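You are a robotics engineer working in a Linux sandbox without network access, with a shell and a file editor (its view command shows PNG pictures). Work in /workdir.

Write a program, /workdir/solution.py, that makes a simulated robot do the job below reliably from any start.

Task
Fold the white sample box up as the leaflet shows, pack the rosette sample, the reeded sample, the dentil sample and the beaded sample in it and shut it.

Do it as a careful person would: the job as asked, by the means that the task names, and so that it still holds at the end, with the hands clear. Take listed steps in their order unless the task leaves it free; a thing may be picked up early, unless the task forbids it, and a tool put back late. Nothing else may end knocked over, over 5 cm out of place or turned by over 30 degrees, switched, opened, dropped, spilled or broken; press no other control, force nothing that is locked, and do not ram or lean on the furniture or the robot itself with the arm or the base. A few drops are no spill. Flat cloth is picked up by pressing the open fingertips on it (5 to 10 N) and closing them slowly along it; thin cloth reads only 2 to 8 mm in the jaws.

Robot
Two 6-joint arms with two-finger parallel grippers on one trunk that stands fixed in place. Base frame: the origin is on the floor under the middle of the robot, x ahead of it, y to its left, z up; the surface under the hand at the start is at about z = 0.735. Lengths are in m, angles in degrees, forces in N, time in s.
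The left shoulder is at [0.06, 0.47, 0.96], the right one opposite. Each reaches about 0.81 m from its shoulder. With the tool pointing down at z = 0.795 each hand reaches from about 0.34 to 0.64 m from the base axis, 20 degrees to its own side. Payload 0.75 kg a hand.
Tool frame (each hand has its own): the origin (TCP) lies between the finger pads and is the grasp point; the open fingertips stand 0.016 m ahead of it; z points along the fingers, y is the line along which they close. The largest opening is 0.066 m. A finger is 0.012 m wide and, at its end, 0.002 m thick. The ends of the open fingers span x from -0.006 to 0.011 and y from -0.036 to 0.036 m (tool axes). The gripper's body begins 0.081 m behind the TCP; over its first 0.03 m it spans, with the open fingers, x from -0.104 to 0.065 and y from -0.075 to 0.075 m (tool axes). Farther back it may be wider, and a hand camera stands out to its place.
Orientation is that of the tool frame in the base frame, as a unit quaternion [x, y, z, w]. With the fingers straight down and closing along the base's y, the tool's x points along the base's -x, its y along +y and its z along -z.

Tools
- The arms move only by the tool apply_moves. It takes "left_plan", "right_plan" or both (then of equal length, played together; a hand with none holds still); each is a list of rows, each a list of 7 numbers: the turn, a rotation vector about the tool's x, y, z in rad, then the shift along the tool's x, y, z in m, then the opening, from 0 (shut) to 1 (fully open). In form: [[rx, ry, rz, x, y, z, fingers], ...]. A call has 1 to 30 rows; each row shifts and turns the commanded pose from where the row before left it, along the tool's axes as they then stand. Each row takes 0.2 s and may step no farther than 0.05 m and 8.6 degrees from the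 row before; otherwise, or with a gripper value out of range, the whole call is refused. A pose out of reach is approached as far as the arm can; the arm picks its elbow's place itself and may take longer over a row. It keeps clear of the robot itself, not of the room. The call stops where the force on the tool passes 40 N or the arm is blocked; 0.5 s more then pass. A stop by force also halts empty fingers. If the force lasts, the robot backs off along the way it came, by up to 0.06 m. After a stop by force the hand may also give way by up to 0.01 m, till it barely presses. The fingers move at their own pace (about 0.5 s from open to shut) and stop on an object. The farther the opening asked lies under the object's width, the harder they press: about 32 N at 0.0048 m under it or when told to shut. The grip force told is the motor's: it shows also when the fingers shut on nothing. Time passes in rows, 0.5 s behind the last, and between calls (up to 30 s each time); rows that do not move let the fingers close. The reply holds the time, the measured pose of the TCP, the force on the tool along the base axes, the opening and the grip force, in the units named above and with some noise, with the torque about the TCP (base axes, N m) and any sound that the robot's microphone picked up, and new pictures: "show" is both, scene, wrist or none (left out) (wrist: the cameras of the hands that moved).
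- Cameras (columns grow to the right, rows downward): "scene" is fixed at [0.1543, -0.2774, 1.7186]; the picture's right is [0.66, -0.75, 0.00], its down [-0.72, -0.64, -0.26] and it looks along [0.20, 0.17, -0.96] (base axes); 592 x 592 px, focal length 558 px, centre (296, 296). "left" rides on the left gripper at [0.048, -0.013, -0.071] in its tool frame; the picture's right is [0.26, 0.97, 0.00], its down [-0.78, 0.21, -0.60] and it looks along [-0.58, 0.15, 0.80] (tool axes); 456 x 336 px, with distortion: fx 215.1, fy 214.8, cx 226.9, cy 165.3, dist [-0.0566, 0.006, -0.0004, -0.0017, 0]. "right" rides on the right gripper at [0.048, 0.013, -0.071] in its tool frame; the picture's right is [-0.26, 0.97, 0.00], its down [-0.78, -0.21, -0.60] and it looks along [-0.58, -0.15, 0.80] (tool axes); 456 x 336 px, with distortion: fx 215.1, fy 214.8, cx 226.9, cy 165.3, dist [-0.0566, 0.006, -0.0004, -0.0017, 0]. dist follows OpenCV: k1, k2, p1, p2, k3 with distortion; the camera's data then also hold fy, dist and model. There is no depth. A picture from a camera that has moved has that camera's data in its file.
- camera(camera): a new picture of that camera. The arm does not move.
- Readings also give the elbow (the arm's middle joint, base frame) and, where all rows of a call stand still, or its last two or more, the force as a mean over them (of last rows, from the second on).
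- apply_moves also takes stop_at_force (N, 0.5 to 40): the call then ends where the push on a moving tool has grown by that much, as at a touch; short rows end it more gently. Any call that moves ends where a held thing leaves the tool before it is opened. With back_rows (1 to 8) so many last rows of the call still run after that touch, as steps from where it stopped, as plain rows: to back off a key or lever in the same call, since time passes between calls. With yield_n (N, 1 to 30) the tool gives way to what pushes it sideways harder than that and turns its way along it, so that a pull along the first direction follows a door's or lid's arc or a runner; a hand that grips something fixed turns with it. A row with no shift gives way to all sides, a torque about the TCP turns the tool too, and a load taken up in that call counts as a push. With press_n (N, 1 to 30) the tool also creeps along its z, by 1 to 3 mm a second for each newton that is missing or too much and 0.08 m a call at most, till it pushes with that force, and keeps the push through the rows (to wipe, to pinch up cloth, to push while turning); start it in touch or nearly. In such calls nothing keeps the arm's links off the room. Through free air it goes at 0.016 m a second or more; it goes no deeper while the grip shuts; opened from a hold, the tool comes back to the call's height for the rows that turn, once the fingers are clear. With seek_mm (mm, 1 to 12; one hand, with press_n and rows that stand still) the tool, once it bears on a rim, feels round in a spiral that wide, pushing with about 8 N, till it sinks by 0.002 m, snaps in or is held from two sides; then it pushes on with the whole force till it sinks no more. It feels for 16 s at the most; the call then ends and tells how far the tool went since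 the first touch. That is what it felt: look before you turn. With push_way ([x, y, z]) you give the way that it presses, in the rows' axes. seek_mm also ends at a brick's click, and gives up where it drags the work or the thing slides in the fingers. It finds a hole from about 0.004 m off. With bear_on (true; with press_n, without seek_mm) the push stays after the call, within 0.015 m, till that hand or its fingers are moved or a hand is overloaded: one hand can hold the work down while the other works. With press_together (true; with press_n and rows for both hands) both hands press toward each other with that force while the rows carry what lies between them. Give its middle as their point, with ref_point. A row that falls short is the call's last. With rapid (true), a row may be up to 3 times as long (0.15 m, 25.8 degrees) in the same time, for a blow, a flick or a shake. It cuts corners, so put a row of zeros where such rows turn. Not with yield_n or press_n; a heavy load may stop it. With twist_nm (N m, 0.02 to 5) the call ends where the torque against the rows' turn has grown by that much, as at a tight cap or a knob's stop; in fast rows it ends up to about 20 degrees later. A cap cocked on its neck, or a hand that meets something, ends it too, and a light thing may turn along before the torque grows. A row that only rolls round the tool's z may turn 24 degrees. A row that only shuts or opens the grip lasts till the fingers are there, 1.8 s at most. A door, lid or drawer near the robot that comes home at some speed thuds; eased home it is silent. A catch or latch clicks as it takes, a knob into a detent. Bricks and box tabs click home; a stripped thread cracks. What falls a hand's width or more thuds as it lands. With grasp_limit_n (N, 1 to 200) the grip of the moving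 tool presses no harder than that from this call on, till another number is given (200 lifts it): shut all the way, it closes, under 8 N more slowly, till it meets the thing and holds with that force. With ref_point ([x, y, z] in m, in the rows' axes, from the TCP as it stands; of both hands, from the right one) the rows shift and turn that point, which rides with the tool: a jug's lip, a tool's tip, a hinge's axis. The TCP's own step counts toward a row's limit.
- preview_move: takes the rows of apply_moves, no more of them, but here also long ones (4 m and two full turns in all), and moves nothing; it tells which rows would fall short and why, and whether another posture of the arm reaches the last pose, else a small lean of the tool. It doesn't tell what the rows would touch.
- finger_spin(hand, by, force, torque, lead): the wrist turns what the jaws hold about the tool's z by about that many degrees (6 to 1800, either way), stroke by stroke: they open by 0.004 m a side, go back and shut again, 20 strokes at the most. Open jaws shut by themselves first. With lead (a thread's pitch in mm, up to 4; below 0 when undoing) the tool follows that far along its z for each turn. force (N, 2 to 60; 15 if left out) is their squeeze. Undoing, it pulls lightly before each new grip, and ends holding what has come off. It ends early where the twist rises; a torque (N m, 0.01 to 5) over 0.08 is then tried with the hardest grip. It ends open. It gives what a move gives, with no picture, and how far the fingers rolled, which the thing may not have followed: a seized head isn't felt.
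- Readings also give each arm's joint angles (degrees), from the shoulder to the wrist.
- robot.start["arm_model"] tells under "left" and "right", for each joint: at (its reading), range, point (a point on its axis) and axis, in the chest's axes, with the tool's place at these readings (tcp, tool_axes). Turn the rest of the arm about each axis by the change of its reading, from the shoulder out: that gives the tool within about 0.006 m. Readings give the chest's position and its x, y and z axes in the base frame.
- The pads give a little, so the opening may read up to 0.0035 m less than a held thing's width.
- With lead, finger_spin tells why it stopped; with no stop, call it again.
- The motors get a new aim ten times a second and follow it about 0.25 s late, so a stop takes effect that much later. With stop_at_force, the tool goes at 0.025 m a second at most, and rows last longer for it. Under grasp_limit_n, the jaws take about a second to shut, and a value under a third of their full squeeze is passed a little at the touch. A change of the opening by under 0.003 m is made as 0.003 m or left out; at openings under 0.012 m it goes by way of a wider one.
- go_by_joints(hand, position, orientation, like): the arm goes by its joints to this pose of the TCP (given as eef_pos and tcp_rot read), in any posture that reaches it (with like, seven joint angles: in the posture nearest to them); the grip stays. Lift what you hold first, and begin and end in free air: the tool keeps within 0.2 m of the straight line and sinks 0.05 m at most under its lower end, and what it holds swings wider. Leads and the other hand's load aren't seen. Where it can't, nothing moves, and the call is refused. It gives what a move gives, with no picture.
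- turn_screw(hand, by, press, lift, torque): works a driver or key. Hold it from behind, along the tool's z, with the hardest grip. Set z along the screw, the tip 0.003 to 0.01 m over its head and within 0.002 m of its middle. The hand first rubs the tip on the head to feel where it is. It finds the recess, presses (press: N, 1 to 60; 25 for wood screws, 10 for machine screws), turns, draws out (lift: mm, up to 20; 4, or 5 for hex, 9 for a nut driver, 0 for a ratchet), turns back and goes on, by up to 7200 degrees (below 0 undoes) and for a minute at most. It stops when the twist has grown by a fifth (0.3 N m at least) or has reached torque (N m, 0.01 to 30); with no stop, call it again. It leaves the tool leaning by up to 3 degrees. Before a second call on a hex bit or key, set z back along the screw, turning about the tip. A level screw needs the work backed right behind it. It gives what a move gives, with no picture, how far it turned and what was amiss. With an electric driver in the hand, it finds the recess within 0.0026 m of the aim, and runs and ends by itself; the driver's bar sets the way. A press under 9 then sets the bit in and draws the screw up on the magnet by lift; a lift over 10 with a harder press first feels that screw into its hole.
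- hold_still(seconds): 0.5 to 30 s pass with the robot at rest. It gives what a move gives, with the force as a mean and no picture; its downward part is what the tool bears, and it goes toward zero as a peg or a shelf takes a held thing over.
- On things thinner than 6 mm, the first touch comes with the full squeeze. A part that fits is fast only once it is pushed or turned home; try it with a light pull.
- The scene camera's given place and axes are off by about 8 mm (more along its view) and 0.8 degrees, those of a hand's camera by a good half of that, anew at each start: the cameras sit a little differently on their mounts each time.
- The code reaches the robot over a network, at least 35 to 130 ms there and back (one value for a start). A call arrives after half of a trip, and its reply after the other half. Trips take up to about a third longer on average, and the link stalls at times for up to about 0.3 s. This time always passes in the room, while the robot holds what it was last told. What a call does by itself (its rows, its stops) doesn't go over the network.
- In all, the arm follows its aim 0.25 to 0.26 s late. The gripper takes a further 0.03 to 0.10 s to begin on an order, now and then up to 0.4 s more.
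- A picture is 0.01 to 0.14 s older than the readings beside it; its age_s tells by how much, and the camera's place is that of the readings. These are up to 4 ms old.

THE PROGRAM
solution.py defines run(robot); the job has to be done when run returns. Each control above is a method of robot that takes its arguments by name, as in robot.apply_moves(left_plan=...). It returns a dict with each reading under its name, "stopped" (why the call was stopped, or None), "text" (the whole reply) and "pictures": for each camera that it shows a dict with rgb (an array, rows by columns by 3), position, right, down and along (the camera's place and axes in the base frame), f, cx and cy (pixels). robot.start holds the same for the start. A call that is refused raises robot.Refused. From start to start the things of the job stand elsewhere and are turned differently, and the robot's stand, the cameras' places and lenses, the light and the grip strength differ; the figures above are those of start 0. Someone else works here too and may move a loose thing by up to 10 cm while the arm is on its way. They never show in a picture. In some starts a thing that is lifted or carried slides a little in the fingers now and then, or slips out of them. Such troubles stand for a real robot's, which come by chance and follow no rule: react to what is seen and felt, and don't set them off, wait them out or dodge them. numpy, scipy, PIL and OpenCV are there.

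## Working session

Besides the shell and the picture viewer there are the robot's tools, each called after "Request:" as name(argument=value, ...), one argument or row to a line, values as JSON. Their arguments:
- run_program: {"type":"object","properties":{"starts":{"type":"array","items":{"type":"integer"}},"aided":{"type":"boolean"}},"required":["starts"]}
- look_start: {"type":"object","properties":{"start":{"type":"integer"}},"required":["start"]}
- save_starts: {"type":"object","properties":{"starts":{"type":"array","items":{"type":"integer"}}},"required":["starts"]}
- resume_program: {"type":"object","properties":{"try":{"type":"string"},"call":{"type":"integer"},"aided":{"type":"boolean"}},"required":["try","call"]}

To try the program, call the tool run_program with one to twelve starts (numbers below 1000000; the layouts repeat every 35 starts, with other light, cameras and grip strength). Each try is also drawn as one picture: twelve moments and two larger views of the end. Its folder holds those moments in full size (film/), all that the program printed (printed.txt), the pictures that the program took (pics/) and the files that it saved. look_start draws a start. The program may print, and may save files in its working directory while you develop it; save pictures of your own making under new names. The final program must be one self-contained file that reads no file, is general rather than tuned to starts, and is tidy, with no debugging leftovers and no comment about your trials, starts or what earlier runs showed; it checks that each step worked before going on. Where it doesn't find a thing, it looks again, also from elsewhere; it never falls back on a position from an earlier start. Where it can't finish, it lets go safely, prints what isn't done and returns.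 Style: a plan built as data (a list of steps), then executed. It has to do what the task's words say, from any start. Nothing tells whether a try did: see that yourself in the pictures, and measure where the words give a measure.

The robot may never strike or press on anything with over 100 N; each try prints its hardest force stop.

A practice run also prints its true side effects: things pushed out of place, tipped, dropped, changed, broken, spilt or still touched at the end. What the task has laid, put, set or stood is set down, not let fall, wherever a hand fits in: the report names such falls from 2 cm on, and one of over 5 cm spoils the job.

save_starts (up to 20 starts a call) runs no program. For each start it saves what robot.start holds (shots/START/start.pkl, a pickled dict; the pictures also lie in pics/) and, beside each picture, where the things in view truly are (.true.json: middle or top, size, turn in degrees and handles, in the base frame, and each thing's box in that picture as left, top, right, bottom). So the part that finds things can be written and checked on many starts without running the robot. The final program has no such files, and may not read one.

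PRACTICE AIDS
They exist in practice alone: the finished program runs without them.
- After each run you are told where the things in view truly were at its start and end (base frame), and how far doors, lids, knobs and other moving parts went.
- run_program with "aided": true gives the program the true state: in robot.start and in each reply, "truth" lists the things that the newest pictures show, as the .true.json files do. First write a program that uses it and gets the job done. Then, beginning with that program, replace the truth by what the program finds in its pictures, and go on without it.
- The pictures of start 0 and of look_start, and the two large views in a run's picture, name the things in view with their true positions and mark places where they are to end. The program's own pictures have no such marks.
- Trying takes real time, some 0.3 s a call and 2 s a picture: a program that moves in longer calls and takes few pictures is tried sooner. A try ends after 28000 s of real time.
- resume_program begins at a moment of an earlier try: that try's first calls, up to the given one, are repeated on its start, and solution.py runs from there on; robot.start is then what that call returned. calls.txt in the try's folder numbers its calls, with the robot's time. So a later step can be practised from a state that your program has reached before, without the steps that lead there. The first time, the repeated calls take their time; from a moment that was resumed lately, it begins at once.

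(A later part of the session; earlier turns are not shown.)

```bash
cd /workdir && cat src/a_base.py src/b_box.py
```

```text
"""Fold the white sample box as the leaflet shows, pack the four samples in it and shut it.

Lengths are in metres, angles in degrees (joint vectors in radians), forces in newtons.
The box's own frame has its origin under the middle of its base, u to its right, v toward the lid
and z up. Every hinge's angle is 0 in the flat blank and 90 in the finished box.
"""
import re
from collections import Counter, namedtuple
from contextlib import contextmanager, suppress
from copy import copy
from dataclasses import dataclass, field, replace
from itertools import product

import cv2
import numpy as np
from scipy import ndimage
from scipy.optimize import approx_fprime
from scipy.spatial import cKDTree
from scipy.spatial.transform import Rotation

TABLE = 0.735
CARD = 0.003
WIDEST = 0.066
UP = np.array([0.0, 0.0, 1.0])


class Trouble(Exception):
    """Something did not go as it should; the step may be tried again."""


class Slipped(Trouble):
    """What the jaws held has left them."""


# ---------------------------------------------------------------------------------- geometry

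def wrap(angle):
    return (angle + 180) % 360 - 180


def arrow(angle):
    """Unit vector in a plane."""
    return np.array([np.cos(np.radians(angle)), np.sin(np.radians(angle))])


def heading(azimuth):
    """Level unit vector."""
    return np.append(arrow(azimuth), 0)


def spin(axis, radians):
    """Rotation matrix about a unit axis."""
    x, y, z = axis
    k = np.array([[0, -z, y], [z, 0, -x], [-y, x, 0]])
    return np.eye(3) + np.sin(radians) * k + (1 - np.cos(radians)) * k @ k


def yawed(angle):
    return spin(UP, np.radians(angle))


def rotvec(matrix):
    return Rotation.from_matrix(matrix).as_rotvec()


def turned(vector):
    return Rotation.from_rotvec(vector).as_matrix()


def steps(start, end, count):
    """Even steps from start (left out) to end."""
    return np.linspace(start, end, max(1, int(count)) + 1)[1:]


def tool(jaw, lean=0.0, toward=None):
    """Axes of a tool that points down, closes along azimuth jaw and leans toward an azimuth."""
    toward = jaw if toward is None else toward
    tilt = spin(heading(toward + 90), np.radians(lean))
    return tilt @ yawed(jaw - 90) @ np.diag([-1.0, 1.0, -1.0])


def outer_finger(azimuth):
    """Which finger (+1 or -1) of a leaning() tool stands toward the azimuth."""
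    return 1 if abs(wrap(azimuth - 90)) <= 90 else -1


def leaning(azimuth, lean):
    """Axes of a tool that closes along an azimuth and leans toward it, its bracket ahead."""
    return tool(azimuth if outer_finger(azimuth) > 0 else azimuth + 180, lean, azimuth)


# ------------------------------------------------------------------------------------ motion

JOINTS = [0, 1, 3, 4, 5, 6]                                 # the readings that are real joints
SLACK = np.radians([0.13, 0.7, 0.3, 0.15, 0.3, 0.23])       # lag of each joint from friction
SLACK_GAIN = np.radians(0.065)                              # and more of it for each N m of load
DROOP = np.radians([0, 0.19, 0.15, 0.65, 0.5, 0])           # for each N m of the arm's own weight
STIFFNESS = np.array([100.0, 140, 200, 40, 80, 20])         # N m per radian
FINGERTIP, PALM = np.array([0.0035, 0.0, 0.016]), np.array([-0.02, 0.0, -0.12])


class Arm:
    """Kinematics of one arm."""

    def __init__(self, start, side):
        model, chest = start["arm_model"][side], np.array(start["chest position"])
        axes = np.array(model["axis"])[JOINTS]
        self.axes = axes / np.linalg.norm(axes, axis=1, keepdims=True)
        self.points = np.array(model["point"])[JOINTS] + chest
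        self.rest = np.radians(model["at"])[JOINTS]
        self.limits = np.radians(np.array(model["range"])[JOINTS])
        self.tcp = np.array(model["tcp"]) + chest
        self.tool = Rotation.from_matrix(np.array(model["tool_axes"]).T).as_matrix()

    def corrected(self, error):
        """The arm as it truly is, given its joints' zero errors and the shift and tilt of its foot."""
        true, tilt, foot = copy(self), turned(error[9:12]), self.points[0]
        true.rest, true.axes, true.tool = self.rest - error[:6], self.axes @ tilt.T, tilt @ self.tool
        true.points, true.tcp = ((at - foot) @ tilt.T + foot + error[6:9] for at in (self.points, self.tcp))
        return true

    def forward(self, joints):
        """Place of the TCP, axes of the tool and the Jacobian."""
        turn, shift, axes, points = np.eye(3), np.zeros(3), [], []
        for axis, point, angle in zip(self.axes, self.points, joints - self.rest):
            axes.append(turn @ axis)
            points.append(turn @ point + shift)
            own = spin(axis, angle)
            shift, turn = shift + turn @ (point - own @ point), turn @ own
        place = turn @ self.tcp + shift
        return place, turn @ self.tool, np.hstack([np.cross(axes, place - points), axes]).T

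    def inverse(self, place, axes, joints):
        """Joints near the given ones that reach a pose, or come close to it at the end of the reach."""
        weights = np.array([1, 1, 1, 0.15, 0.15, 0.15])
        for _ in range(30):
            at, frame, jacobian = self.forward(joints)
            error, jacobian = np.append(place - at, rotvec(axes @ frame.T)) * weights, jacobian * weights[:, None]
            miss = np.linalg.norm(error)
            if miss < 1e-5:
                break
            step = np.linalg.solve(jacobian.T @ jacobian + (0.2 * miss + 1e-8) * np.eye(6), jacobian.T @ error)
            joints = joints + step
        if miss > 0.03:
            raise Trouble("a place is out of reach")
        return joints

    def margin(self, joints):
        """Degrees left to the nearest joint limit."""
        return np.degrees(min((joints - self.limits[:, 0]).min(), (self.limits[:, 1] - joints).min()))


@dataclass
class Way:
    """Where a fingertip is to be: that of finger +1 or -1, or with 0 the middle between them."""
    point: np.ndarray
    axes: np.ndarray
    opening: float = 0.0
    finger: int = 0
    force: np.ndarray = field(default_factory=lambda: np.zeros(3))
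    rows: int = 0               # rows to get there in; 0 takes as many as the distance asks for
    squeeze: bool = False       # order the jaws shut, though they stand at the opening

    @property
    def tip(self):
        return FINGERTIP + [0, self.finger * self.opening / 2, 0]

    @property
    def tcp(self):
        return self.point - self.axes @ self.tip

    def shifted(self, by, **changes):
        return replace(self, point=self.point + by, **changes)

    def backed(self, distance, **changes):
        """Drawn back along the fingers."""
        return self.shifted(-self.axes[:, 2] * distance, **changes)


Command = namedtuple("Command", "place axes order")         # a pose of the TCP as it is read, and the jaws' order


def in_rows(starts, queue):
    """Split the hands' commands into steps that are short enough for one row each."""
    for ends in queue:
        moves = [(start, end.place - start.place, rotvec(start.axes.T @ end.axes), end.order)
                 for start, end in zip(starts, ends)]
        count = max(max(np.linalg.norm(shift) / 0.049, np.degrees(np.linalg.norm(turn)) / 8.5)
                    for _, shift, turn, _ in moves) + 1
        for t in steps(0, 1, count):
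            yield [Command(start.place + shift * t, start.axes @ turned(turn * t), order)
                   for start, shift, turn, order in moves]
        starts = ends


def row_between(start, end):
    return [*rotvec(start.axes.T @ end.axes).tolist(), *(start.axes.T @ (end.place - start.place)).tolist(), end.order]


class Hand:
    """One arm, moved in true coordinates with its friction, sag and zero errors taken out."""

    def __init__(self, rig, side):
        self.rig, self.side = rig, side
        self.sign = 1 if side == "left" else -1
        self.arm = self.true = Arm(rig.reply, side)         # as it is read, and as it is
        self.mount = np.zeros(6)                            # shift and turn of the camera from its told place
        self.sag = np.zeros(6)
        self.tip, self.order = FINGERTIP, 1.0
        self.parked = self.fell_short = False
        self.resync()

    def reading(self, name):
        return self.rig.reply[f"{self.side}_{name}"]

    @property
    def opening(self):
        return self.reading("opening")

    def joints(self):
        """The read joint angles, refined by the finer reading of the TCP."""
        joints = np.radians(self.reading("joint angles"))[JOINTS]
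        place, _, jacobian = self.arm.forward(joints)
        linear = jacobian[:3]
        miss = np.array(self.reading("eef_pos")) - place
        return joints + linear.T @ np.linalg.solve(linear @ linear.T + 0.01 * np.eye(3), miss)

    def pose(self, joints):
        return self.true.forward(joints)[:2]

    def fingertip(self, joints=None):
        place, axes = self.pose(self.joints() if joints is None else joints)
        return place + axes @ self.tip

    def aimed(self):
        """The present aim, as a way without force."""
        place, axes = self.pose(self.aim)
        return Way(place + axes @ FINGERTIP, axes, self.order * WIDEST)

    def measured(self):
        return Command(*self.arm.forward(self.joints())[:2], self.order)

    def resync(self):
        """Take the measured pose as the commanded one, as the robot does at a stop."""
        self.aim, self.sent = self.joints(), self.measured()
        self.drift, self.extra, self.force = np.zeros(6), np.zeros(6), np.zeros(3)

    def follow(self, place, axes, joints):
        joints = self.true.inverse(place, axes, joints)
        if self.arm.margin(joints) < -20:
            raise Trouble("a place lies beyond the joints' limits")
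        return joints

    def posture(self, way):
        """Joints that reach a way with the elbow up and the wrist not flipped."""
        reach = way.tcp - self.arm.points[1]
        swing = np.arctan2(reach[1], reach[0])
        roll = np.arctan2(-way.axes[1, 0], -way.axes[0, 0]) - swing
        seed = np.array([-swing * self.sign, 0.5, 1.0, 0, 1.4, roll * self.sign])
        joints = np.radians(wrap(np.degrees(self.true.inverse(way.tcp, way.axes, seed))))
        if joints[4] < 0:
            joints[3:] = joints[3] + np.pi, -joints[4], joints[5] + np.pi
        return self.follow(way.tcp, way.axes, np.radians(wrap(np.degrees(joints))))

    def margin(self, ways):
        """Degrees left to the joints' limits along a path; negative where it can't be followed."""
        try:
            path = [self.posture(ways[0])]
            for way in ways[1:]:
                path.append(self.follow(way.tcp, way.axes, path[-1]))
        except Trouble:
            return -20.0
        return min(self.arm.margin(joints) - 2000 * np.linalg.norm(self.pose(joints)[0] - way.tcp)
                   for joints, way in zip(path, ways))

    def command(self, joints, order, force):
        """The command that brings the joints to an aim and makes the fingertip push with a force."""
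        joints = np.clip(joints, *(self.arm.limits + [0.02, -0.02]).T)
        self.drift = np.clip(self.drift + (joints - self.aim) / np.radians(0.04), -1, 1)
        self.aim, self.order, self.force, self.parked = joints, float(np.clip(order, 0, 1)), force, False
        _, axes, jacobian = self.arm.forward(joints)
        push, load = (jacobian.T @ np.append(pull, np.cross(axes @ at, pull))
                      for pull, at in ((force, self.tip), (-UP * 9, PALM)))
        load[1] += 4 * np.sin(joints[1] + 0.2)
        beyond = (SLACK + SLACK_GAIN * np.abs(load)) * self.drift - DROOP * load + push / STIFFNESS
        return Command(*self.arm.forward(joints + beyond + self.extra - self.sag)[:2], self.order)

    def commands_to(self, way, stride=0.02):
        """Commands that take the fingertip straight to a way."""
        self.tip = way.tip
        start, frame = self.fingertip(self.aim), self.pose(self.aim)[1]
        turn, order, force = rotvec(frame.T @ way.axes), self.order, self.force
        count = way.rows or np.ceil(max(np.linalg.norm(way.point - start) / stride,
                                        np.degrees(np.linalg.norm(turn)) / 6))
        commands = []
        for t in steps(0, 1, count):
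            axes = frame @ turned(turn * t)
            joints = self.follow(start + (way.point - start) * t - axes @ way.tip, axes, self.aim)
            shut = way.squeeze or not way.opening
            commands.append(self.command(joints, 0 if shut else order + (way.opening / WIDEST - order) * t,
                                         force + (way.force - force) * t))
        return commands

    def move(self, *ways, stride=0.02, free=False, **options):
        """Go through ways. After a move in free air the arm's sag is measured anew."""
        if free:
            self.extra = np.zeros(6)
        with self.rig.planning(self):
            commands = [command for way in ways for command in self.commands_to(way, stride)]
        self.rig.play({self: commands}, **options)
        if free:
            self.learn_sag()

    def learn_sag(self):
        error = self.joints() - self.aim
        if np.abs(error).max() < np.radians(1.2):
            self.sag = self.sag + 0.2 * error

    def settle(self, within=0.0012):
        """Nudge the joints till the fingertip is where it should be; one that turns back stays short."""
        for _ in range(4):
            if np.linalg.norm(self.fingertip() - self.fingertip(self.aim)) < within:
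                return
            error = self.aim - self.joints()
            off = np.abs(error) > np.radians([0.05, 0.06, 0.07, 0.12, 0.12, 0.5])
            self.extra = self.extra + error * off * np.where(np.sign(error) * self.drift > 0.5, 1, -0.5)
            self.drift = np.where(off, np.sign(error), self.drift)
            self.rig.play({self: [self.command(self.aim, self.order, self.force)]})

    def travel(self, way, height=0.11, **options):
        """Draw back to a height over the table, cross over and come down along the fingers."""
        def raised(low):
            return low.backed(max(0, TABLE + height - low.point[2]) / max(0.5, -low.axes[2, 2]), rows=0)

        self.lift()
        self.extra = np.zeros(6)
        with self.rig.planning(self):
            commands = self.commands_to(raised(self.aimed()), 0.03)
            top, start, order = raised(way), self.aim, self.order
            end = self.posture(top)
            count = max(np.degrees(np.abs(end - start).max()) / 7,
                        np.linalg.norm(top.point - self.fingertip(start)) / 0.035) + 1
            commands += [self.command(start + (end - start) * t, order + (way.opening / WIDEST - order) * t,
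                                      np.zeros(3)) for t in steps(0, 1, count)]
            commands += self.commands_to(replace(way, rows=0), 0.025)
        self.rig.play({self: commands}, **options)
        self.learn_sag()

    def approach(self, way, over=0.03, **options):
        """Travel to a way near a surface, slowly at the end, and settle there."""
        self.travel(way.shifted(UP * over), **options)
        self.move(way, stride=0.008, free=True)
        self.settle()

    def press(self, point, axes, force):
        """Set the shut fingertips on a point and bear down on it."""
        way = Way(point, axes, rows=3)
        self.travel(way.shifted(UP * 0.03))
        self.move(way.shifted(UP * 0.006, rows=0), stride=0.008, free=True)
        self.settle(0.002)
        self.move(way, replace(way, force=-UP * force))

    @property
    def pressing(self):
        return self.force[2] < -4

    def lift(self, height=0.02):
        """Come off what the hand bears on, in one row so as not to drag it."""
        if self.pressing:
            way = self.aimed()
            outward = (way.point - self.arm.points[1]) * [1, 1, 0]
            self.move(way.shifted(UP * height + outward / np.linalg.norm(outward) * 0.006, rows=1))

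    @property
    def rest(self):
        return Way(np.array([0.33, 0.3 * self.sign, TABLE + 0.19]), tool(90), WIDEST)

    def park(self, height=0.11):
        if not self.parked:
            self.travel(self.rest, height)
            self.parked = True
        if self.fell_short:
            self.start()

    def start(self):
        """Go to rest by the joints, from when on the commanded pose is known exactly."""
        joints = self.posture(self.rest)
        place, axes, _ = self.arm.forward(joints)
        self.rig.take(self.rig.robot.go_by_joints(
            hand=self.side, position=place.tolist(), orientation=Rotation.from_matrix(axes).as_quat().tolist(),
            like=np.insert(np.degrees(joints), 2, 0).tolist()))
        self.drift, self.aim, self.sent = np.sign(joints - self.aim), joints, Command(place, axes, self.order)
        self.parked, self.fell_short = True, False


class Rig:
    """The link to the robot, with its latest reply."""

    def __init__(self, robot):
        self.robot, self.reply = robot, robot.start
        self.clicks = 0
        self.left, self.right = Hand(self, "left"), Hand(self, "right")

    def other(self, hand):
        return self.right if hand is self.left else self.left

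    @contextmanager
    def planning(self, *hands):
        """Leave the hands as they were if their moves can't be planned."""
        before = [dict(vars(hand)) for hand in hands]
        try:
            yield
        except Trouble:
            for hand, state in zip(hands, before):
                vars(hand).update(state)
            raise

    def take(self, reply):
        self.reply = reply
        self.clicks += sum(line.count("click") for line in re.findall(r"heard:.*", reply["text"]))

    def wait(self, seconds):
        self.take(self.robot.hold_still(seconds=seconds))

    def play(self, plans, pardons=0, **options):
        """Send one hand or both through commands. A stop raises Trouble, but it is pardoned so many
        times if the robot only believes that it has lost something."""
        total = max(len(commands) for commands in plans.values())
        queue = list(in_rows([hand.sent for hand in plans],
                             zip(*(commands + commands[-1:] * (total - len(commands)) for commands in plans.values()))))
        stopped = None
        while queue and not stopped:
            self.take(self.robot.apply_moves(**options, **{
                f"{hand.side}_plan": list(map(row_between, (hand.sent, *commands), commands))
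                for hand, commands in zip(plans, zip(*queue[:30]))}))
            stopped = self.reply["stopped"]
            done = int((re.findall(r"row (\d+)", stopped) or [1])[0]) if stopped else min(30, len(queue))
            for hand, command in zip(plans, queue[done - 1]):
                hand.sent = command
                hand.fell_short |= f"{hand.side} hand out of reach" in self.reply["text"]
            queue = queue[done:]
        if not stopped:
            return
        slipped = "held thing" in stopped
        if slipped and pardons:
            rest = {hand: [hand.sent] for hand in (self.left, self.right)}
            rest.update((hand, list(commands)) for hand, commands in zip(plans, zip(*queue)))
            for hand in rest:
                hand.sent = hand.measured()
            self.play(rest, pardons - 1)
            return
        for hand in (self.left, self.right):
            hand.order = hand.sent.order
            hand.resync()
        raise (Slipped if slipped else Trouble)(stopped)

    def together(self, left_ways, right_ways):
        with self.planning(self.left, self.right):
            plans = {hand: [command for way in ways for command in hand.commands_to(way)]
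                     for hand, ways in ((self.left, left_ways), (self.right, right_ways))}
        self.play(plans)


# -------------------------------------------------------------------------------- the things

TRAY, TRAY_FLOOR = np.array([0.21, 0.20, 0.012]), 0.004
BLOCK, DISC = np.array([0.056, 0.036, 0.018]), np.array([0.044, 0.044, 0.017])

# A tint is the log of green over red and of blue over red, against the table's. A slot is a place (u, v).
Sample = namedtuple("Sample", "size rounded tint slot")
SAMPLES = {
    "rosette": Sample(DISC, True, (0.23, 0.58), (0.020, -0.029)),
    "reeded": Sample(BLOCK, False, (-0.05, 0.22), (-0.005, 0.029)),
    "dentil": Sample(BLOCK, False, (0.05, -0.17), (0.047, 0.029)),
    "beaded": Sample(BLOCK, False, (0.28, 0.72), (-0.046, -0.024)),
}

SIDE, EAR, FRONT, BACK, LID, WING, FLAP = 0.0916, 0.068, -0.0715, 0.0717, 0.1184, 0.087, 0.252
FOLD, INNER = -0.1187, -0.1252      # the two hinges along the top of the front wall
SIDES = {1: "right", -1: "left"}

Panel = namedtuple("Panel", "parent outward hinge outline")


def cut_blank():
    """The panels of the flat blank: which way and how far out each hinge lies, and the outline."""
    def whole(*half):
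        return np.vstack([half, np.array(half)[::-1] * [-1, 1]])

    panels = {
        "base": Panel(None, None, None, whole((0.0917, -0.0725), (0.0917, 0.0727))),
        "front wall": Panel("base", (0, -1), -FRONT, whole((0.0917, -0.1197), (0.0917, -0.0705))),
        "wall top": Panel("front wall", (0, -1), -FOLD, whole((0.0888, -0.1264), (0.0888, -0.1175))),
        "inner wall": Panel("wall top", (0, -1), -INNER, whole(
            (0.0332, -0.1707), (0.0342, -0.1737), (0.067, -0.1737), (0.068, -0.1707), (0.0863, -0.1707),
            (0.0888, -0.124))),
        "back wall": Panel("base", (0, 1), BACK, whole((0.0917, 0.0707), (0.0917, 0.1192))),
        "lid": Panel("back wall", (0, 1), LID, whole((0.0879, 0.1172), (0.0879, 0.253))),
        "lid flap": Panel("lid", (0, 1), FLAP, whole((0.0825, 0.251), (0.0712, 0.2911))),
    }
    for sign, side in SIDES.items():
        def half(*corners):
            return (np.array(corners) * [sign, 1])[::sign]

        panels[f"{side} side"] = Panel("base", (sign, 0), SIDE, half(
            (0.0905, -0.069), (0.1388, -0.069), (0.1388, 0.069), (0.0905, 0.069)))
        panels[f"{side} front ear"] = Panel(f"{side} side", (0, -1), EAR, half(
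            (0.0949, -0.067), (0.0949, -0.1283), (0.1269, -0.1283), (0.137, -0.108), (0.137, -0.067)))
        panels[f"{side} back ear"] = Panel(f"{side} side", (0, 1), EAR, half(
            (0.0949, 0.067), (0.137, 0.067), (0.137, 0.103), (0.1269, 0.1231), (0.0949, 0.1231)))
        panels[f"{side} lid wing"] = Panel("lid", (sign, 0), WING, half(
            (0.086, 0.1247), (0.0955, 0.1272), (0.1031, 0.1322), (0.1105, 0.1406), (0.1172, 0.1507),
            (0.1263, 0.1679), (0.1263, 0.2307), (0.086, 0.2462)))
    return panels


def dotted(outline, gap=0.003):
    """Points along an outline, each with the way that the outline runs there."""
    points, ways = [], []
    for start, end in zip(outline, np.roll(outline, -1, axis=0)):
        length = np.linalg.norm(end - start)
        count = int(np.ceil(length / gap))
        points.append(start + np.outer((np.arange(count) + 0.5) / count, end - start))
        ways.append(np.tile((end - start) / length, (count, 1)))
    return np.vstack(points), np.vstack(ways)


PANELS = cut_blank()
DOTS = [dotted(panel.outline) for panel in PANELS.values()]
RIM, RIM_WAY = (np.vstack(part) for part in zip(*DOTS))
RIM_PANEL = np.concatenate([np.full(len(points), i) for i, (points, _) in enumerate(DOTS)])
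SHADED_BY_LID = np.array([name == "base" or name.endswith(("side", "ear", "wing")) for name in PANELS])[RIM_PANEL]


def share_of_top(curl):
    """The two creases along the front wall's top bend together; this much of it falls to the first."""
    return np.interp(curl, [18, 120, 180], [0, 45, 90])


@dataclass(frozen=True)
class Box:
    """Where the box stands and how far each hinge is folded; the inner wall's angle is to the front wall."""
    x: float = 0.0
    y: float = 0.0
    yaw: float = 0.0
    angles: dict = field(default_factory=dict)

    def __getitem__(self, hinge):
        return self.angles.get(hinge, 0.0)

    def folded(self, angles):
        return replace(self, angles={**self.angles, **angles})

    def placed(self, pose):
        return Box(*pose, self.angles)

    @property
    def pose(self):
        return np.array([self.x, self.y, self.yaw])

    @property
    def is_shut(self):
        return self["back wall"] > 80 and self["back wall"] + self["lid"] > 172

    def way(self, u, v, z=0.0):
        """A direction of the box's frame, in the base frame."""
        return yawed(self.yaw) @ [u, v, z]

    def at(self, u, v, z=0.0):
        return np.array([self.x, self.y, TABLE]) + self.way(u, v, z)

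    def frames(self):
        """For each panel the turn and shift that take its middle plane from the blank to its place."""
        frames = {"base": (yawed(self.yaw), self.at(0, 0, CARD / 2))}
        top = share_of_top(self["inner wall"])
        bent = self.folded({"wall top": top, "inner wall": self["inner wall"] - top})
        for name, panel in list(PANELS.items())[1:]:
            (turn, shift), outward = frames[panel.parent], np.append(panel.outward, 0)
            own = spin((outward[1], -outward[0], 0), np.radians(bent[name]))
            frames[name] = turn @ own, shift + turn @ (outward - own @ outward) * panel.hinge
        return frames

    def rim(self, eye):
        """Points round each panel as an eye sees it, the way that the rim runs there, and which panels
        show an outer face that no light from above reaches."""
        turns, shifts = (np.array(part) for part in zip(*self.frames().values()))
        facing = np.sign(((eye - shifts) * turns[:, :, 2]).sum(axis=1))
        normals = turns[:, :, 2] * facing[:, None]
        points, ways = (np.einsum("nij,nj->ni", turns[RIM_PANEL, :, :2], flat) for flat in (RIM, RIM_WAY))
        points, ways = points + shifts[RIM_PANEL], ways * facing[RIM_PANEL, None]
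        outward = np.cross(ways, normals[RIM_PANEL])
        lit_edge = (outward[:, 2] > 0.5) & ((outward * (eye - points)).sum(axis=1) > 0)
        points = points + normals[RIM_PANEL] * np.where(lit_edge, -CARD / 2, CARD / 2)[:, None]
        if self["back wall"] + self["lid"] > 160:
            points[SHADED_BY_LID] = self.at(0, 0, 0.045)
        return points, ways, (facing < 0) & (normals[:, 2] < 0.3)
```

```bash
cd /workdir && cat src/c_vision.py src/d_calib.py
```

```text
# ------------------------------------------------------------------------------------ vision

def sample(image, pixels):
    """Values of an image at the nearest pixels; 0 outside it."""
    x, y = np.rint(pixels).astype(int).T
    inside = (x >= 0) & (y >= 0) & (x < image.shape[1]) & (y < image.shape[0])
    return (image[y * inside, x * inside].T * inside).T


@dataclass(frozen=True)
class Camera:
    place: np.ndarray
    axes: np.ndarray            # columns: right, down, along
    focal: np.ndarray
    centre: np.ndarray
    size: tuple                 # rows, columns
    dist: tuple = (0.0,) * 5

    def nudged(self, change):
        """Shifted and turned a little, in the base frame's axes."""
        return replace(self, place=self.place + change[:3], axes=turned(change[3:6]) @ self.axes)

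    def project(self, points):
        local = (points - self.place) @ self.axes
        x, y = np.clip(local[..., :2] / np.maximum(local[..., 2:], 0.001), -3, 3).T
        k1, k2, p1, p2, k3 = self.dist
        r = np.minimum(x * x + y * y, 4)
        swell = 1 + r * (k1 + r * (k2 + r * k3))
        return np.array([x * swell + 2 * p1 * x * y + p2 * (r + 2 * x * x),
                         y * swell + p1 * (r + 2 * y * y) + 2 * p2 * x * y]).T * self.focal + self.centre

    def cover(self, box):
        """Masks of what the box covers, and of what its unlit faces do."""
        points, _, unlit = box.rim(self.place)
        pixels, masks = np.rint(self.project(points) * 16).astype(np.int32), np.zeros((2, *self.size), np.uint8)
        for panel, dark in enumerate(unlit):
            for mask in masks[:1 + dark]:
                cv2.fillPoly(mask, [pixels[RIM_PANEL == panel]], 1, shift=4)
        return masks.view(bool)

    def silhouette(self, box):
        """Which rim points stand against the background, their pixels and their outward normals.
        Unlit faces take the table's colour, so their outline is left out."""
        (points, ways, unlit), (covered, dark) = box.rim(self.place), self.cover(box)
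        pixels = self.project(points)
        along = self.project(points + ways * 0.001) - pixels
        normals = along[:, ::-1] * [-1, 1] / (np.linalg.norm(along, axis=1, keepdims=True) + 1e-9)
        clear = sample(~covered, pixels + 2 * normals) & sample(~covered, pixels + 4 * normals)
        chosen = np.nonzero(clear & ~unlit[RIM_PANEL] & ~sample(dark, pixels - normals))[0]
        return chosen, pixels[chosen], normals[chosen]


class View:
    """A picture, with its pixels told apart as card or wood."""

    def __init__(self, picture, hand=None):
        rgb = cv2.GaussianBlur(np.asarray(picture["rgb"], np.float32), (0, 0), 0.8) + 2
        self.hand = hand
        self.told = Camera(np.array(picture["position"]),
                           Rotation.from_matrix(np.array([picture[k] for k in ("right", "down", "along")]).T).as_matrix(),
                           np.array([picture["f"], picture.get("fy", picture["f"])]),
                           np.array([picture["cx"], picture["cy"]]) - 0.5,
                           rgb.shape[:2], tuple(picture.get("dist", Camera.dist)))
        self.joints = hand and hand.joints()
        self.colour = np.float32(rgb / self.wood_colour(rgb))
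        red, _, blue = np.moveaxis(self.colour, 2, 0)
        paleness = np.log(blue / red)
        sheen = self.local_mean(paleness, (np.abs(paleness) < 0.32) & (red > 0.3))
        self.card = (paleness > np.maximum(0.25, sheen + 0.18)) & (blue > 0.6)
        self.wood = (np.abs(paleness - sheen) < 0.16) & (red > 0.3)
        self.edges, self.normals = self.find_edges(blue - red)
        self.trees = {}

    @staticmethod
    def wood_colour(rgb):
        """The table is the broad warm thing in every picture."""
        pixels = rgb[::3, ::3].reshape(-1, 3)
        pixels = pixels[pixels[:, 0] > 0.45 * np.percentile(pixels[:, 0], 90)]
        ratio = pixels[:, 2] / pixels[:, 0]
        return np.median(pixels[ratio < np.percentile(ratio, 15) * 1.2], axis=0)

    @staticmethod
    def local_mean(values, mask):
        total, count = (cv2.GaussianBlur(np.float32(part), (0, 0), 20) for part in (values * mask, mask))
        return total / (count + 0.03)

    def find_edges(self, pale):
        """Points where card meets wood, finer than a pixel, with their normals toward the wood."""
        slope = np.dstack([cv2.Sobel(pale, cv2.CV_32F, *order) / 8 for order in ((1, 0), (0, 1))])
        steep = np.linalg.norm(slope, axis=2)
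        y, x = np.nonzero(steep[3:-3, 3:-3] > 0.04) + np.array([[3], [3]])
        points, normals = np.column_stack([x, y]), -slope[y, x] / steep[y, x, None]
        before, here, after = (ndimage.map_coordinates(steep, (points + d * normals).T[::-1], order=1)
                               for d in (-1, 0, 1))
        points = points + normals * (0.5 * (before - after) / np.minimum(before - 2 * here + after, -1e-6))[:, None]
        keep = ((here >= before) & (here > after) & sample(self.card, points - 2 * normals)
                & (sample(self.wood, points + 2.5 * normals) | sample(self.wood, points + 4 * normals)))
        return points[keep], normals[keep]

    def nearest_edges(self, pixels, normals, weight):
        """For each pixel the nearest edge point that faces much the same way, and how far off it is."""
        if weight not in self.trees:
            self.trees[weight] = cKDTree(np.hstack([self.edges, self.normals * weight]))
        gaps, nearest = self.trees[weight].query(np.hstack([pixels, normals * weight]))
        return gaps, np.vstack([self.edges, [0, 0]])[nearest]

    def calibrated(self, true_arm, mount):
        """The camera's true place, given the true arm and the camera's own error on its mount."""
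        (read, read_axes), (true, true_axes) = (arm.forward(self.joints)[:2] for arm in (self.hand.arm, true_arm))
        turn = true_axes @ read_axes.T
        camera = replace(self.told, place=true + turn @ (self.told.place - read), axes=turn @ self.told.axes)
        return camera.nudged(np.append(true_axes @ mount[:3], true_axes @ mount[3:]))

    @property
    def camera(self):
        return self.calibrated(self.hand.true, self.hand.mount) if self.hand else self.told


def against_wood(view, inside):
    """A vote for an outline that has a mask within it and wood round it."""
    return lambda inner, outer: (sample(inside, inner) & sample(view.wood, outer)) - 0.7 * sample(view.wood, inner)


def search(view, vote, points, outward, middle, spans, strides):
    """The pose on a grid at which an outline gets the best votes, and its score."""
    xs, ys, yaws = (m + np.arange(-span, span + stride / 2, stride)
                    for m, span, stride in zip(middle, (spans[0], *spans), (strides[0], *strides)))
    grid, camera, scores = np.array([(x, y, 0) for x in xs for y in ys]), view.camera, []
    for yaw in yaws:
        inner, outer = (camera.project((grid[:, None] + (points + d * outward) @ yawed(yaw).T).reshape(-1, 3))
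                        for d in (-1, 1))
        scores.append(vote(inner, outer).reshape(len(grid), -1).mean(axis=1))
    scores = np.array(scores)
    turns, cells = np.nonzero(scores >= scores.max() - 0.02)
    poses, best = np.column_stack([grid[cells, :2], yaws[turns]]), scores[turns, cells].argmax()
    close = (np.abs(poses - poses[best]) < 4.5 * np.array([strides[0], *strides])).all(axis=1)
    return poses[close].mean(axis=0), scores.max()


def search_box(view, box, spans, strides):
    """Look for the box, folded as it is, round where it was."""
    above = Camera(5 * UP, np.diag([1.0, -1, -1]), np.full(2, 2000.0), np.full(2, 200.0), (400, 400))
    model = box.placed((0, 0, 0))
    chosen, _, normals = above.silhouette(model)
    pick = np.linspace(0, len(chosen) - 1, 90).astype(int)
    outward = np.column_stack([normals[pick] * [1, -1], np.zeros(len(pick))]) * max(0.006, strides[0])
    pose, score = search(view, against_wood(view, view.card), model.rim(above.place)[0][chosen[pick]], outward,
                         box.pose, spans, strides)
    return box.placed(pose), score


def search_shape(view, vote, size, rounded, middle, span, stride):
    """Look for the top of a block or a disc, first coarsely, then finely."""
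    if rounded:
        outward = np.array([heading(a) for a in range(0, 360, 10)])
        points = outward * size[0] / 2
    else:
        corners = np.array([(1, -1), (1, 1), (-1, 1), (-1, -1)]) * size[:2] / 2
        points, ways = (np.pad(part, ((0, 0), (0, 1))) for part in dotted(corners, size[0] / 12))
        points, outward = points - ways * (points * ways).sum(axis=1, keepdims=True) * 0.25, np.cross(ways, UP)
    points = points + UP * (TABLE + size[2])
    pose, _ = search(view, vote, points, outward * stride, (*middle[:2], 0),
                     (span, 0 if rounded else 90), (stride, 10))
    return search(view, vote, points, outward * stride * 0.45, pose,
                  (1.4 * stride, 0 if rounded else 12), (stride / 5, 1.5))


def find_tray(view, middle, span):
    dark = (view.colour[..., 0] < 0.9) & ~view.wood
    return search_shape(view, against_wood(view, dark), TRAY, False, middle, span, 0.012)


def find_sample(view, name, middle, span):
    """A sample has its own tint, and is brighter than what lies round it or else tinted otherwise."""
    kind = SAMPLES[name]
    red, green, blue = np.moveaxis(np.log(cv2.medianBlur(view.colour, 5)), 2, 0)
    off_tint = np.hypot((green - red - kind.tint[0]) / 0.09, (blue - red - kind.tint[1]) / 0.2)
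    brightness = np.maximum(red, green)
    likeness, likely = brightness - 0.4 * np.minimum(off_tint, 3), (off_tint < 1.5) & (brightness > -0.8)

    def vote(inner, outer):
        return sample(likely, inner) * np.tanh((sample(likeness, inner) - sample(likeness, outer)) / 0.35)

    return search_shape(view, vote, kind.size + UP * TRAY_FLOOR, kind.rounded, middle, span, 0.006)


Fit = namedtuple("Fit", "box camera information matched agreement")


def fit_box(views, box, hinges=(), camera_slack=(0.0004, 0.002), box_slack=(0.02, 5.0), reach=8.0):
    """Pull the box's silhouette onto the pictures' edges: its pose, some hinges and the camera give way."""
    slack = np.repeat([*camera_slack, *box_slack, 5.0], [3, 3, 2, 1, len(hinges)])
    told, state = [view.camera for view in views], np.zeros(len(slack))

    def unpack(state):
        change = state * slack
        angles = {name: box[name] + angle for name, angle in zip(hinges, change[9:])}
        return [camera.nudged(change) for camera in told], box.placed(box.pose + change[6:9]).folded(angles)

    def misses(state):
        cameras, moved = unpack(state)
        return np.concatenate([((camera.project(moved.rim(camera.place)[0][chosen]) - targets) * normals).sum(axis=1)
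                               for camera, (chosen, normals, targets) in zip(cameras, pairs)])

    for within in np.geomspace(reach, 1.0, 9):
        cameras, moved = unpack(state)
        pairs = []
        for view, camera in zip(views, cameras):
            chosen, pixels, normals = camera.silhouette(moved)
            gaps, targets = view.nearest_edges(pixels, normals, 2 * within + 3)
            near = gaps < 2 * within + 1
            pairs.append((chosen[near], normals[near], targets[near]))
        miss = misses(state)
        if len(miss) < 20:
            return Fit(box, told[0], None, 0, 0.0)
        jacobian = np.column_stack([(misses(state + step) - miss) / 0.001 for step in np.eye(len(state)) * 0.001])
        weighted = jacobian.T / (2 * (miss ** 2 + (within / 2) ** 2)) / 4
        information = weighted @ jacobian
        state = state - np.linalg.solve(information + np.eye(len(state)), weighted @ miss + state)
    cameras, moved = unpack(state)
    matched, wrong = int((np.abs(miss) < 1).sum()), 1
    for view, camera in zip(views, cameras):
        _, pixels, normals = camera.silhouette(moved)
        inside, outside = pixels - 3 * normals, pixels + 3 * normals
        wrong += (sample(view.wood, inside) & sample(camera.cover(moved)[0], pixels - 5 * normals)
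                  | sample(view.card, inside) & sample(view.card, outside)).sum()
    return Fit(moved, cameras[0], information / np.outer(slack, slack), matched, matched / (matched + wrong))


def scan_hinges(views, box, ranges, stride):
    """The box with those angles of some hinges whose silhouette the pictures bear out best."""
    cameras = [view.camera for view in views]

    def support(candidate):
        total = 0
        for view, camera in zip(views, cameras):
            gaps = view.nearest_edges(*camera.silhouette(candidate)[1:], 5)[0]
            covered, dark = camera.cover(candidate)
            total += np.maximum(0, 1 - gaps / 5).sum() + 0.2 * (
                np.count_nonzero(covered & ~dark & view.card) + 0.7 * np.count_nonzero(dark & view.card)
                - np.count_nonzero(covered & ~dark & view.wood))
        return total

    grid = product(*(np.arange(low, high + 1, stride) for low, high in ranges.values()))
    best = max((box.folded(dict(zip(ranges, angles))) for angles in grid), key=support)
    return best if support(best) > support(box) + 4 else box


class Calibration:
    """Finds the errors of the arms and the cameras' seats from pictures of the flat blank."""

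    # How large a hand's unknowns may be: joint zeros, shift and tilt of the foot, the same of the camera.
    SPREAD = np.repeat([0.03, 0.03, 0.003, 0.007, 0.004, 0.007], 3)

    def __init__(self, hands):
        self.hands, self.errors, self.shots, self.poses = hands, np.zeros(36), [], []

    def begin(self, box):
        """Start a series of pictures during which the blank lies still."""
        self.poses.append(box.pose)

    def add(self, view):
        box = Box(*self.poses[-1])
        box = search_box(view, box, (0.066, 9), (0.006, 3))[0]
        fit = fit_box([view], box, camera_slack=(0.01, 0.05), box_slack=(1e-5, 1e-3), reach=10)
        if fit.matched < 100 or fit.agreement < 0.8:
            return False
        spread = np.linalg.inv(4 * fit.information[:6, :6] + np.eye(6)) + np.diag([0.0003] * 3 + [0.0006] * 3) ** 2
        self.shots.append((view, fit, np.linalg.cholesky(np.linalg.inv(spread)).T, len(self.poses) - 1))
        return True

    def unpack(self, state):
        """The true arm and the camera's error for each hand, and the blank's pose in each series."""
        errors = state[:36].reshape(2, 18) * self.SPREAD
        return ({hand: (hand.arm.corrected(error), error[12:]) for hand, error in zip(self.hands, errors)},
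                state[36:].reshape(-1, 3))

    def misses(self, state):
        (arms, poses), rows = self.unpack(state), [state[:36]]
        for view, fit, weight, series in self.shots:
            camera, box = view.calibrated(*arms[view.hand]), Box(*poses[series])
            turn = yawed(box.yaw - fit.box.yaw)
            seen = box.at(0, 0) + turn @ (fit.camera.place - fit.box.at(0, 0))
            rows.append(weight @ np.append(seen - camera.place, rotvec(turn @ fit.camera.axes @ camera.axes.T)))
        return np.concatenate(rows)

    def solve(self):
        """Set the hands' errors; returns the blank and how badly each picture fits."""
        state = np.concatenate([self.errors, *self.poses])
        jacobian = approx_fprime(state, self.misses, 1e-5)
        for _ in range(4):
            state = state - np.linalg.lstsq(jacobian, self.misses(state), rcond=None)[0]
        arms, poses = self.unpack(state)
        for hand in self.hands:
            hand.true, hand.mount = arms[hand]
        self.errors, self.poses = state[:36], list(poses)
        return Box(*poses[-1]), (self.misses(state)[36:].reshape(-1, 6) ** 2).sum(axis=1)
```

```bash
cd /workdir && cat src/e_job.py
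```

```text
# ------------------------------------------------------------------------------ looking, moving

# Where the box stands for each part of the work: x, y, yaw.
FOR_LEFT_SIDE = (0.318, 0.04, -90.0)
FOR_SIDES = (0.318, -0.03, -90.0)
FOR_FRONT = (0.355, -0.01, 0.0)
FOR_LID = (0.35, -0.06, 0.0)
ASIDE = (0.40, -0.50)               # where the tray waits meanwhile

CAMERA, GAZE = np.array([0.048, 0.0, -0.071]), np.array([-0.37, 0.0, 0.929])     # in the tool's axes
HAND_CORNERS = np.array([(x, y * side, z) for side in (1, -1) for x, y, z in (
    (0, 0.036, 0.016), (0, 0.075, -0.081), (-0.104, 0.025, -0.085), (-0.104, 0.025, -0.135), (0.065, 0.03, -0.06))])
Hold = namedtuple("Hold", "u v force lean bracket", defaults=(22, 0))


def stance(point, axes, distance):
    """The way from which a hand's camera sees a point clear of the fingers."""
    return Way(point + axes @ (FINGERTIP - CAMERA - GAZE * distance), axes, WIDEST)


def in_free_air(way):
    """Whether the whole hand stays above the robot's own platform and short of the leaflet."""
    x, _, z = (way.tcp + HAND_CORNERS @ way.axes.T).T
    return z.min() > TABLE + 0.115 and x.min() > 0.17 and x.max() < 0.61


class Bench:
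    """What the robot knows of the things on the table, and how it looks at them and shifts them."""

    def __init__(self, robot):
        self.rig = Rig(robot)
        self.left, self.right = self.rig.left, self.rig.right
        self.calibration = Calibration([self.left, self.right])
        self.box, self.hold = Box(), None
        self.loose = {}             # the hinges being worked on, and between which angles each may stand
        self.locked = set()         # the hinges that can no longer move
        self.tray = self.tray_home = None

    @property
    def headroom(self):
        """Height over the table at which the fingers pass over the box."""
        return 0.21 if self.box["back wall"] > 10 and self.box["lid"] < 75 else 0.11

    def park(self):
        for hand in sorted((self.left, self.right), key=lambda hand: hand.pressing):
            hand.park(self.headroom)

    def scene(self):
        return View(self.rig.robot.camera(camera="scene")["pictures"]["scene"])

    def picture(self, hand, way=None):
        if way:
            hand.travel(way, self.headroom)
        self.rig.wait(0.5)
        return View(self.rig.robot.camera(camera=hand.side)["pictures"][hand.side], hand)

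    def view_of(self, hand, point, distance=0.33, lean=24):
        """A picture of a point, taken from the hand's own side."""
        ways = [stance(point, tool(90, lean + more, toward * hand.sign), distance)
                for more in (0, 8, 17, 28) for toward in (50, 90)]
        return self.picture(hand, next((way for way in ways if hand.margin([way]) > 3), ways[-1]))

    def calibrate(self, count):
        """Take pictures of the flat blank from postures of all sorts, and fit the arms to them."""
        calibration, kept = self.calibration, len(self.calibration.shots)
        calibration.begin(self.box)
        for hand in (self.left, self.right):
            self.park()
            for way in self.postures(hand, count):
                if calibration.add(self.picture(hand, way)):
                    box, misfits = calibration.solve()
            if sum(shot[0].hand is hand for shot in calibration.shots[kept:]) < count // 2:
                misfits = np.full(kept + 1, np.inf)
                break
        self.park()
        if np.percentile(misfits[kept:], 80) > 40:
            del calibration.shots[kept:], calibration.poses[-1]
            raise Trouble("the pictures of the blank don't agree")
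        self.box = box

    def postures(self, hand, count):
        """Ways to look at the blank that differ as much as they can, in a short round."""
        ways = [stance(self.box.at(0, v), tool(jaw, lean, toward * hand.sign), distance)
                for jaw in range(0, 360, 45) for v, distance in ((-0.03, 0.25), (0.14, 0.25), (0.06, 0.42))
                for lean, toward in ((0, 0), (35, 90), (52, 70), (45, 120), (30, 0), (30, 180), (25, -70))]
        ways = [way for way in ways if in_free_air(way) and way.point[1] * -hand.sign < 0.2 and hand.margin([way]) > 6]
        if len(ways) < 3:
            raise Trouble("the blank is out of the hand's sight")
        joints = np.array([hand.posture(way) for way in ways]) * [3, 3, 2, 1.5, 1.5, 0.8]
        gaps = np.linalg.norm(joints[:, None] - joints, axis=2)
        chosen = [gaps.sum(axis=1).argmin()]
        while len(chosen) < min(count, len(ways)):
            chosen.append(gaps[chosen].min(axis=0).argmax())
        tour = [chosen.pop(0)]
        while chosen:
            tour.append(chosen.pop(gaps[tour[-1], chosen].argmin()))
        return [ways[i] for i in tour]

    def find_blank(self):
        box, score = search_box(self.scene(), Box(0.40, 0.10), (0.27, 180), (0.015, 6))
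        if score < 0.3:
            box, score = search_box(self.view_of(self.left, np.array([0.36, 0.12, TABLE]), 0.45),
                                    Box(0.40, 0.10), (0.27, 180), (0.015, 6))
        if score < 0.3:
            raise Trouble("the blank is not to be seen")
        self.box = box

    def read_box(self, views):
        """Fit the box to pictures. Given two of them, all angles of the loose hinges are tried."""
        loose = list(self.loose.items()) if len(views) > 1 else []

        def fitted(box):
            box = fit_box(views, box).box
            if len(loose) > 1:
                box = scan_hinges(views, box, dict(loose[:2]), 8)
            for hinge in loose:
                box = scan_hinges(views, box, dict([hinge]), 3)
            return fit_box(views, box, sorted({*box.angles, *dict(loose)} - self.locked), reach=6)

        fit = fitted(self.box)
        if fit.matched < 100 or fit.agreement < 0.8:
            moved = search_box(views[0], self.box, (0.14, 40), (0.01, 5))[0]
            fit = max(fit, fitted(moved), key=lambda fit: fit.matched * fit.agreement)
        return fit

    def look(self, hand, v=0.05, z=0.0, twice=False):
        """Bring the box's pose and angles up to date from above it; look from elsewhere if need be."""
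        for shift, distance in ((0, 0.33), (0.06, 0.42), (-0.05, 0.36)):
            before, views = self.box, []
            for aside, lean in ((-0.04, 16), (0.02, 40)):
                point = before.at(0, v + shift, z) + [0, aside * hand.sign, 0]
                views.append(self.view_of(hand, point, distance, lean))
                if len(views) > twice:
                    fit = self.read_box(views)
                    if fit.agreement > 0.85:
                        break
            if fit.matched >= 60 and fit.agreement >= 0.65:
                self.box = fit.box
                if np.linalg.norm(fit.box.at(0, v) - before.at(0, v)) < 0.05:
                    return self.box
        self.park()
        box, score = search_box(self.scene(), self.box, (0.2, 90), (0.012, 6))
        if score > 0.3:
            self.box = box
        raise Trouble("the box is not where it was")

    def stage(self, station, worker, hold=None):
        """Have the box at a station, with the other hand holding it down or out of the way."""
        helper = self.rig.other(worker)
        if hold and hold == self.hold and helper.pressing:
            return
        if hold:
            self.park()
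        else:
            helper.park(self.headroom)
        for _ in range(7):
            off = self.look(helper if hold else worker).pose - station
            if np.abs(off[:2]).max() < 0.014 and abs(wrap(off[2])) < 7:
                break
            self.park()
            (self.carry if max(self.box["left side"], self.box["right side"]) > 75 else self.slide)(station)
            self.park()
        else:
            raise Trouble("the box can't be brought to its place")
        if hold:
            toward = 90 * helper.sign
            helper.press(self.box.at(hold.u, hold.v, CARD), tool(90 + hold.bracket, hold.lean, toward), hold.force)
            self.hold = hold

    @staticmethod
    def drag(hand, start, end, axes):
        hand.press(start, axes, 6)
        hand.move(Way(end, axes, force=-UP * 6), stride=0.012)
        hand.lift()

    def slide(self, station):
        """Slide the flat blank under one fingertip, or turn it under two."""
        middle, goal = (box.at(0, 0.058, CARD) for box in (self.box, Box(*station)))
        turn = wrap(station[2] - self.box.yaw)
        if abs(turn) < 6 or np.linalg.norm(goal - middle) > 0.05:
            hand = self.left if middle[1] > -0.03 else self.right
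            self.drag(hand, middle, goal, tool(90, 20, 110 * hand.sign))
            turn = 0
        else:
            sweep = np.clip(turn * 1.2, -80, 80)
            times = steps(0, 1, max(abs(sweep) / 5, np.linalg.norm(goal - middle) / 0.008))
            paths = [[Way(middle + (goal - middle) * t + hand.sign * 0.085 * heading(90 + sweep * (t - 0.5)),
                          tool(90, 20, 110 * hand.sign), force=-UP * 6, rows=1) for t in (0, *times)]
                     for hand in (self.left, self.right)]
            for hand, path in zip((self.left, self.right), paths):
                hand.press(path[0].point, path[0].axes, 6)
            self.rig.together(*paths)
            self.left.lift()
            self.right.lift()
            turn = sweep / 1.2
        yaw = self.box.yaw + turn
        self.box = self.box.placed((*(goal - 0.058 * heading(yaw + 90))[:2], yaw))

    def carry(self, station):
        """Take the box by a standing side and slide it over the table."""
        change = np.append(station[:2] - self.box.pose[:2], wrap(station[2] - self.box.yaw))
        times = steps(0, 1, max(3, abs(change[2]) / 5, np.linalg.norm(change[:2]) / 0.007))
        boxes = [self.box.placed(self.box.pose + change * [min(1, t / 0.6), min(1, t / 0.6), t]) for t in (0, *times)]
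        options = [(hand, [Way(box.at(sign * 0.0925, v, 0.028), tool(box.yaw + jaw), rows=1) for box in boxes])
                   for hand in (self.right, self.left) for sign, side in SIDES.items()
                   for v in (0, -0.03, 0.03) for jaw in (0, 180) if self.box[f"{side} side"] > 75]
        hand, path = max(options, key=lambda option: min(15, option[0].margin(option[1][::3] + option[1][-1:])))
        self.grip(hand, path[0], 0.03, 0.035, 10)
        hand.move(*path[1:])
        hand.settle(0.0015)
        self.box = boxes[-1]
        self.let_go(hand, path[-1], 0.016, 0.04)

    def grip(self, hand, way, opening, back, force, width=CARD):
        """Come along the fingers to a way and shut them on what is there."""
        ready = replace(way, opening=opening, rows=0)
        hand.travel(ready.backed(back), self.headroom, grasp_limit_n=force)
        hand.move(ready, stride=0.011, free=True)
        hand.settle(0.0015)
        hand.move(replace(way, rows=1))
        if hand.reading("finger_force") < 3:
            self.rig.wait(1)
        self.check_grip(hand, width)

    @staticmethod
    def check_grip(hand, width=CARD):
        if not max(0.0008, width - 0.005) < hand.opening < width + 0.004:
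            raise Slipped(f"the jaws read {hand.opening * 1000:.0f} mm in place of {width * 1000:.0f}")

    @staticmethod
    def let_go(hand, way, opening, back):
        hand.extra = np.zeros(6)
        hand.move(replace(way, opening=opening, squeeze=False, rows=2), pardons=2)
        hand.move(way.backed(back, opening=opening, squeeze=False, rows=3))

    def look_for_tray(self):
        if self.tray is None:
            self.tray = find_tray(self.scene(), (0.42, -0.2), 0.22)[0]
        for distance, span in ((0.33, 0.15), (0.45, 0.28), (0.33, 0.15)):
            pose, score = find_tray(self.view_of(self.right, np.append(self.tray[:2], TABLE), distance), self.tray, span)
            if score > 0.5:
                near, self.tray = np.linalg.norm(pose[:2] - self.tray[:2]) < 0.06, pose
                if near:
                    return pose
        self.tray = None
        raise Trouble("the tray is not to be seen")

    def move_tray(self, goal):
        """Draw the tray along with a fingertip set in its middle."""
        for _ in range(3):
            pose = self.look_for_tray()
            if np.linalg.norm(pose[:2] - goal[:2]) < 0.015:
                return
            self.tray = np.append(goal[:2], pose[2])
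            self.drag(self.right, *(np.append(end[:2], TABLE + TRAY_FLOOR) for end in (pose, goal)), tool(120))
        raise Trouble("the tray doesn't follow the finger")
```

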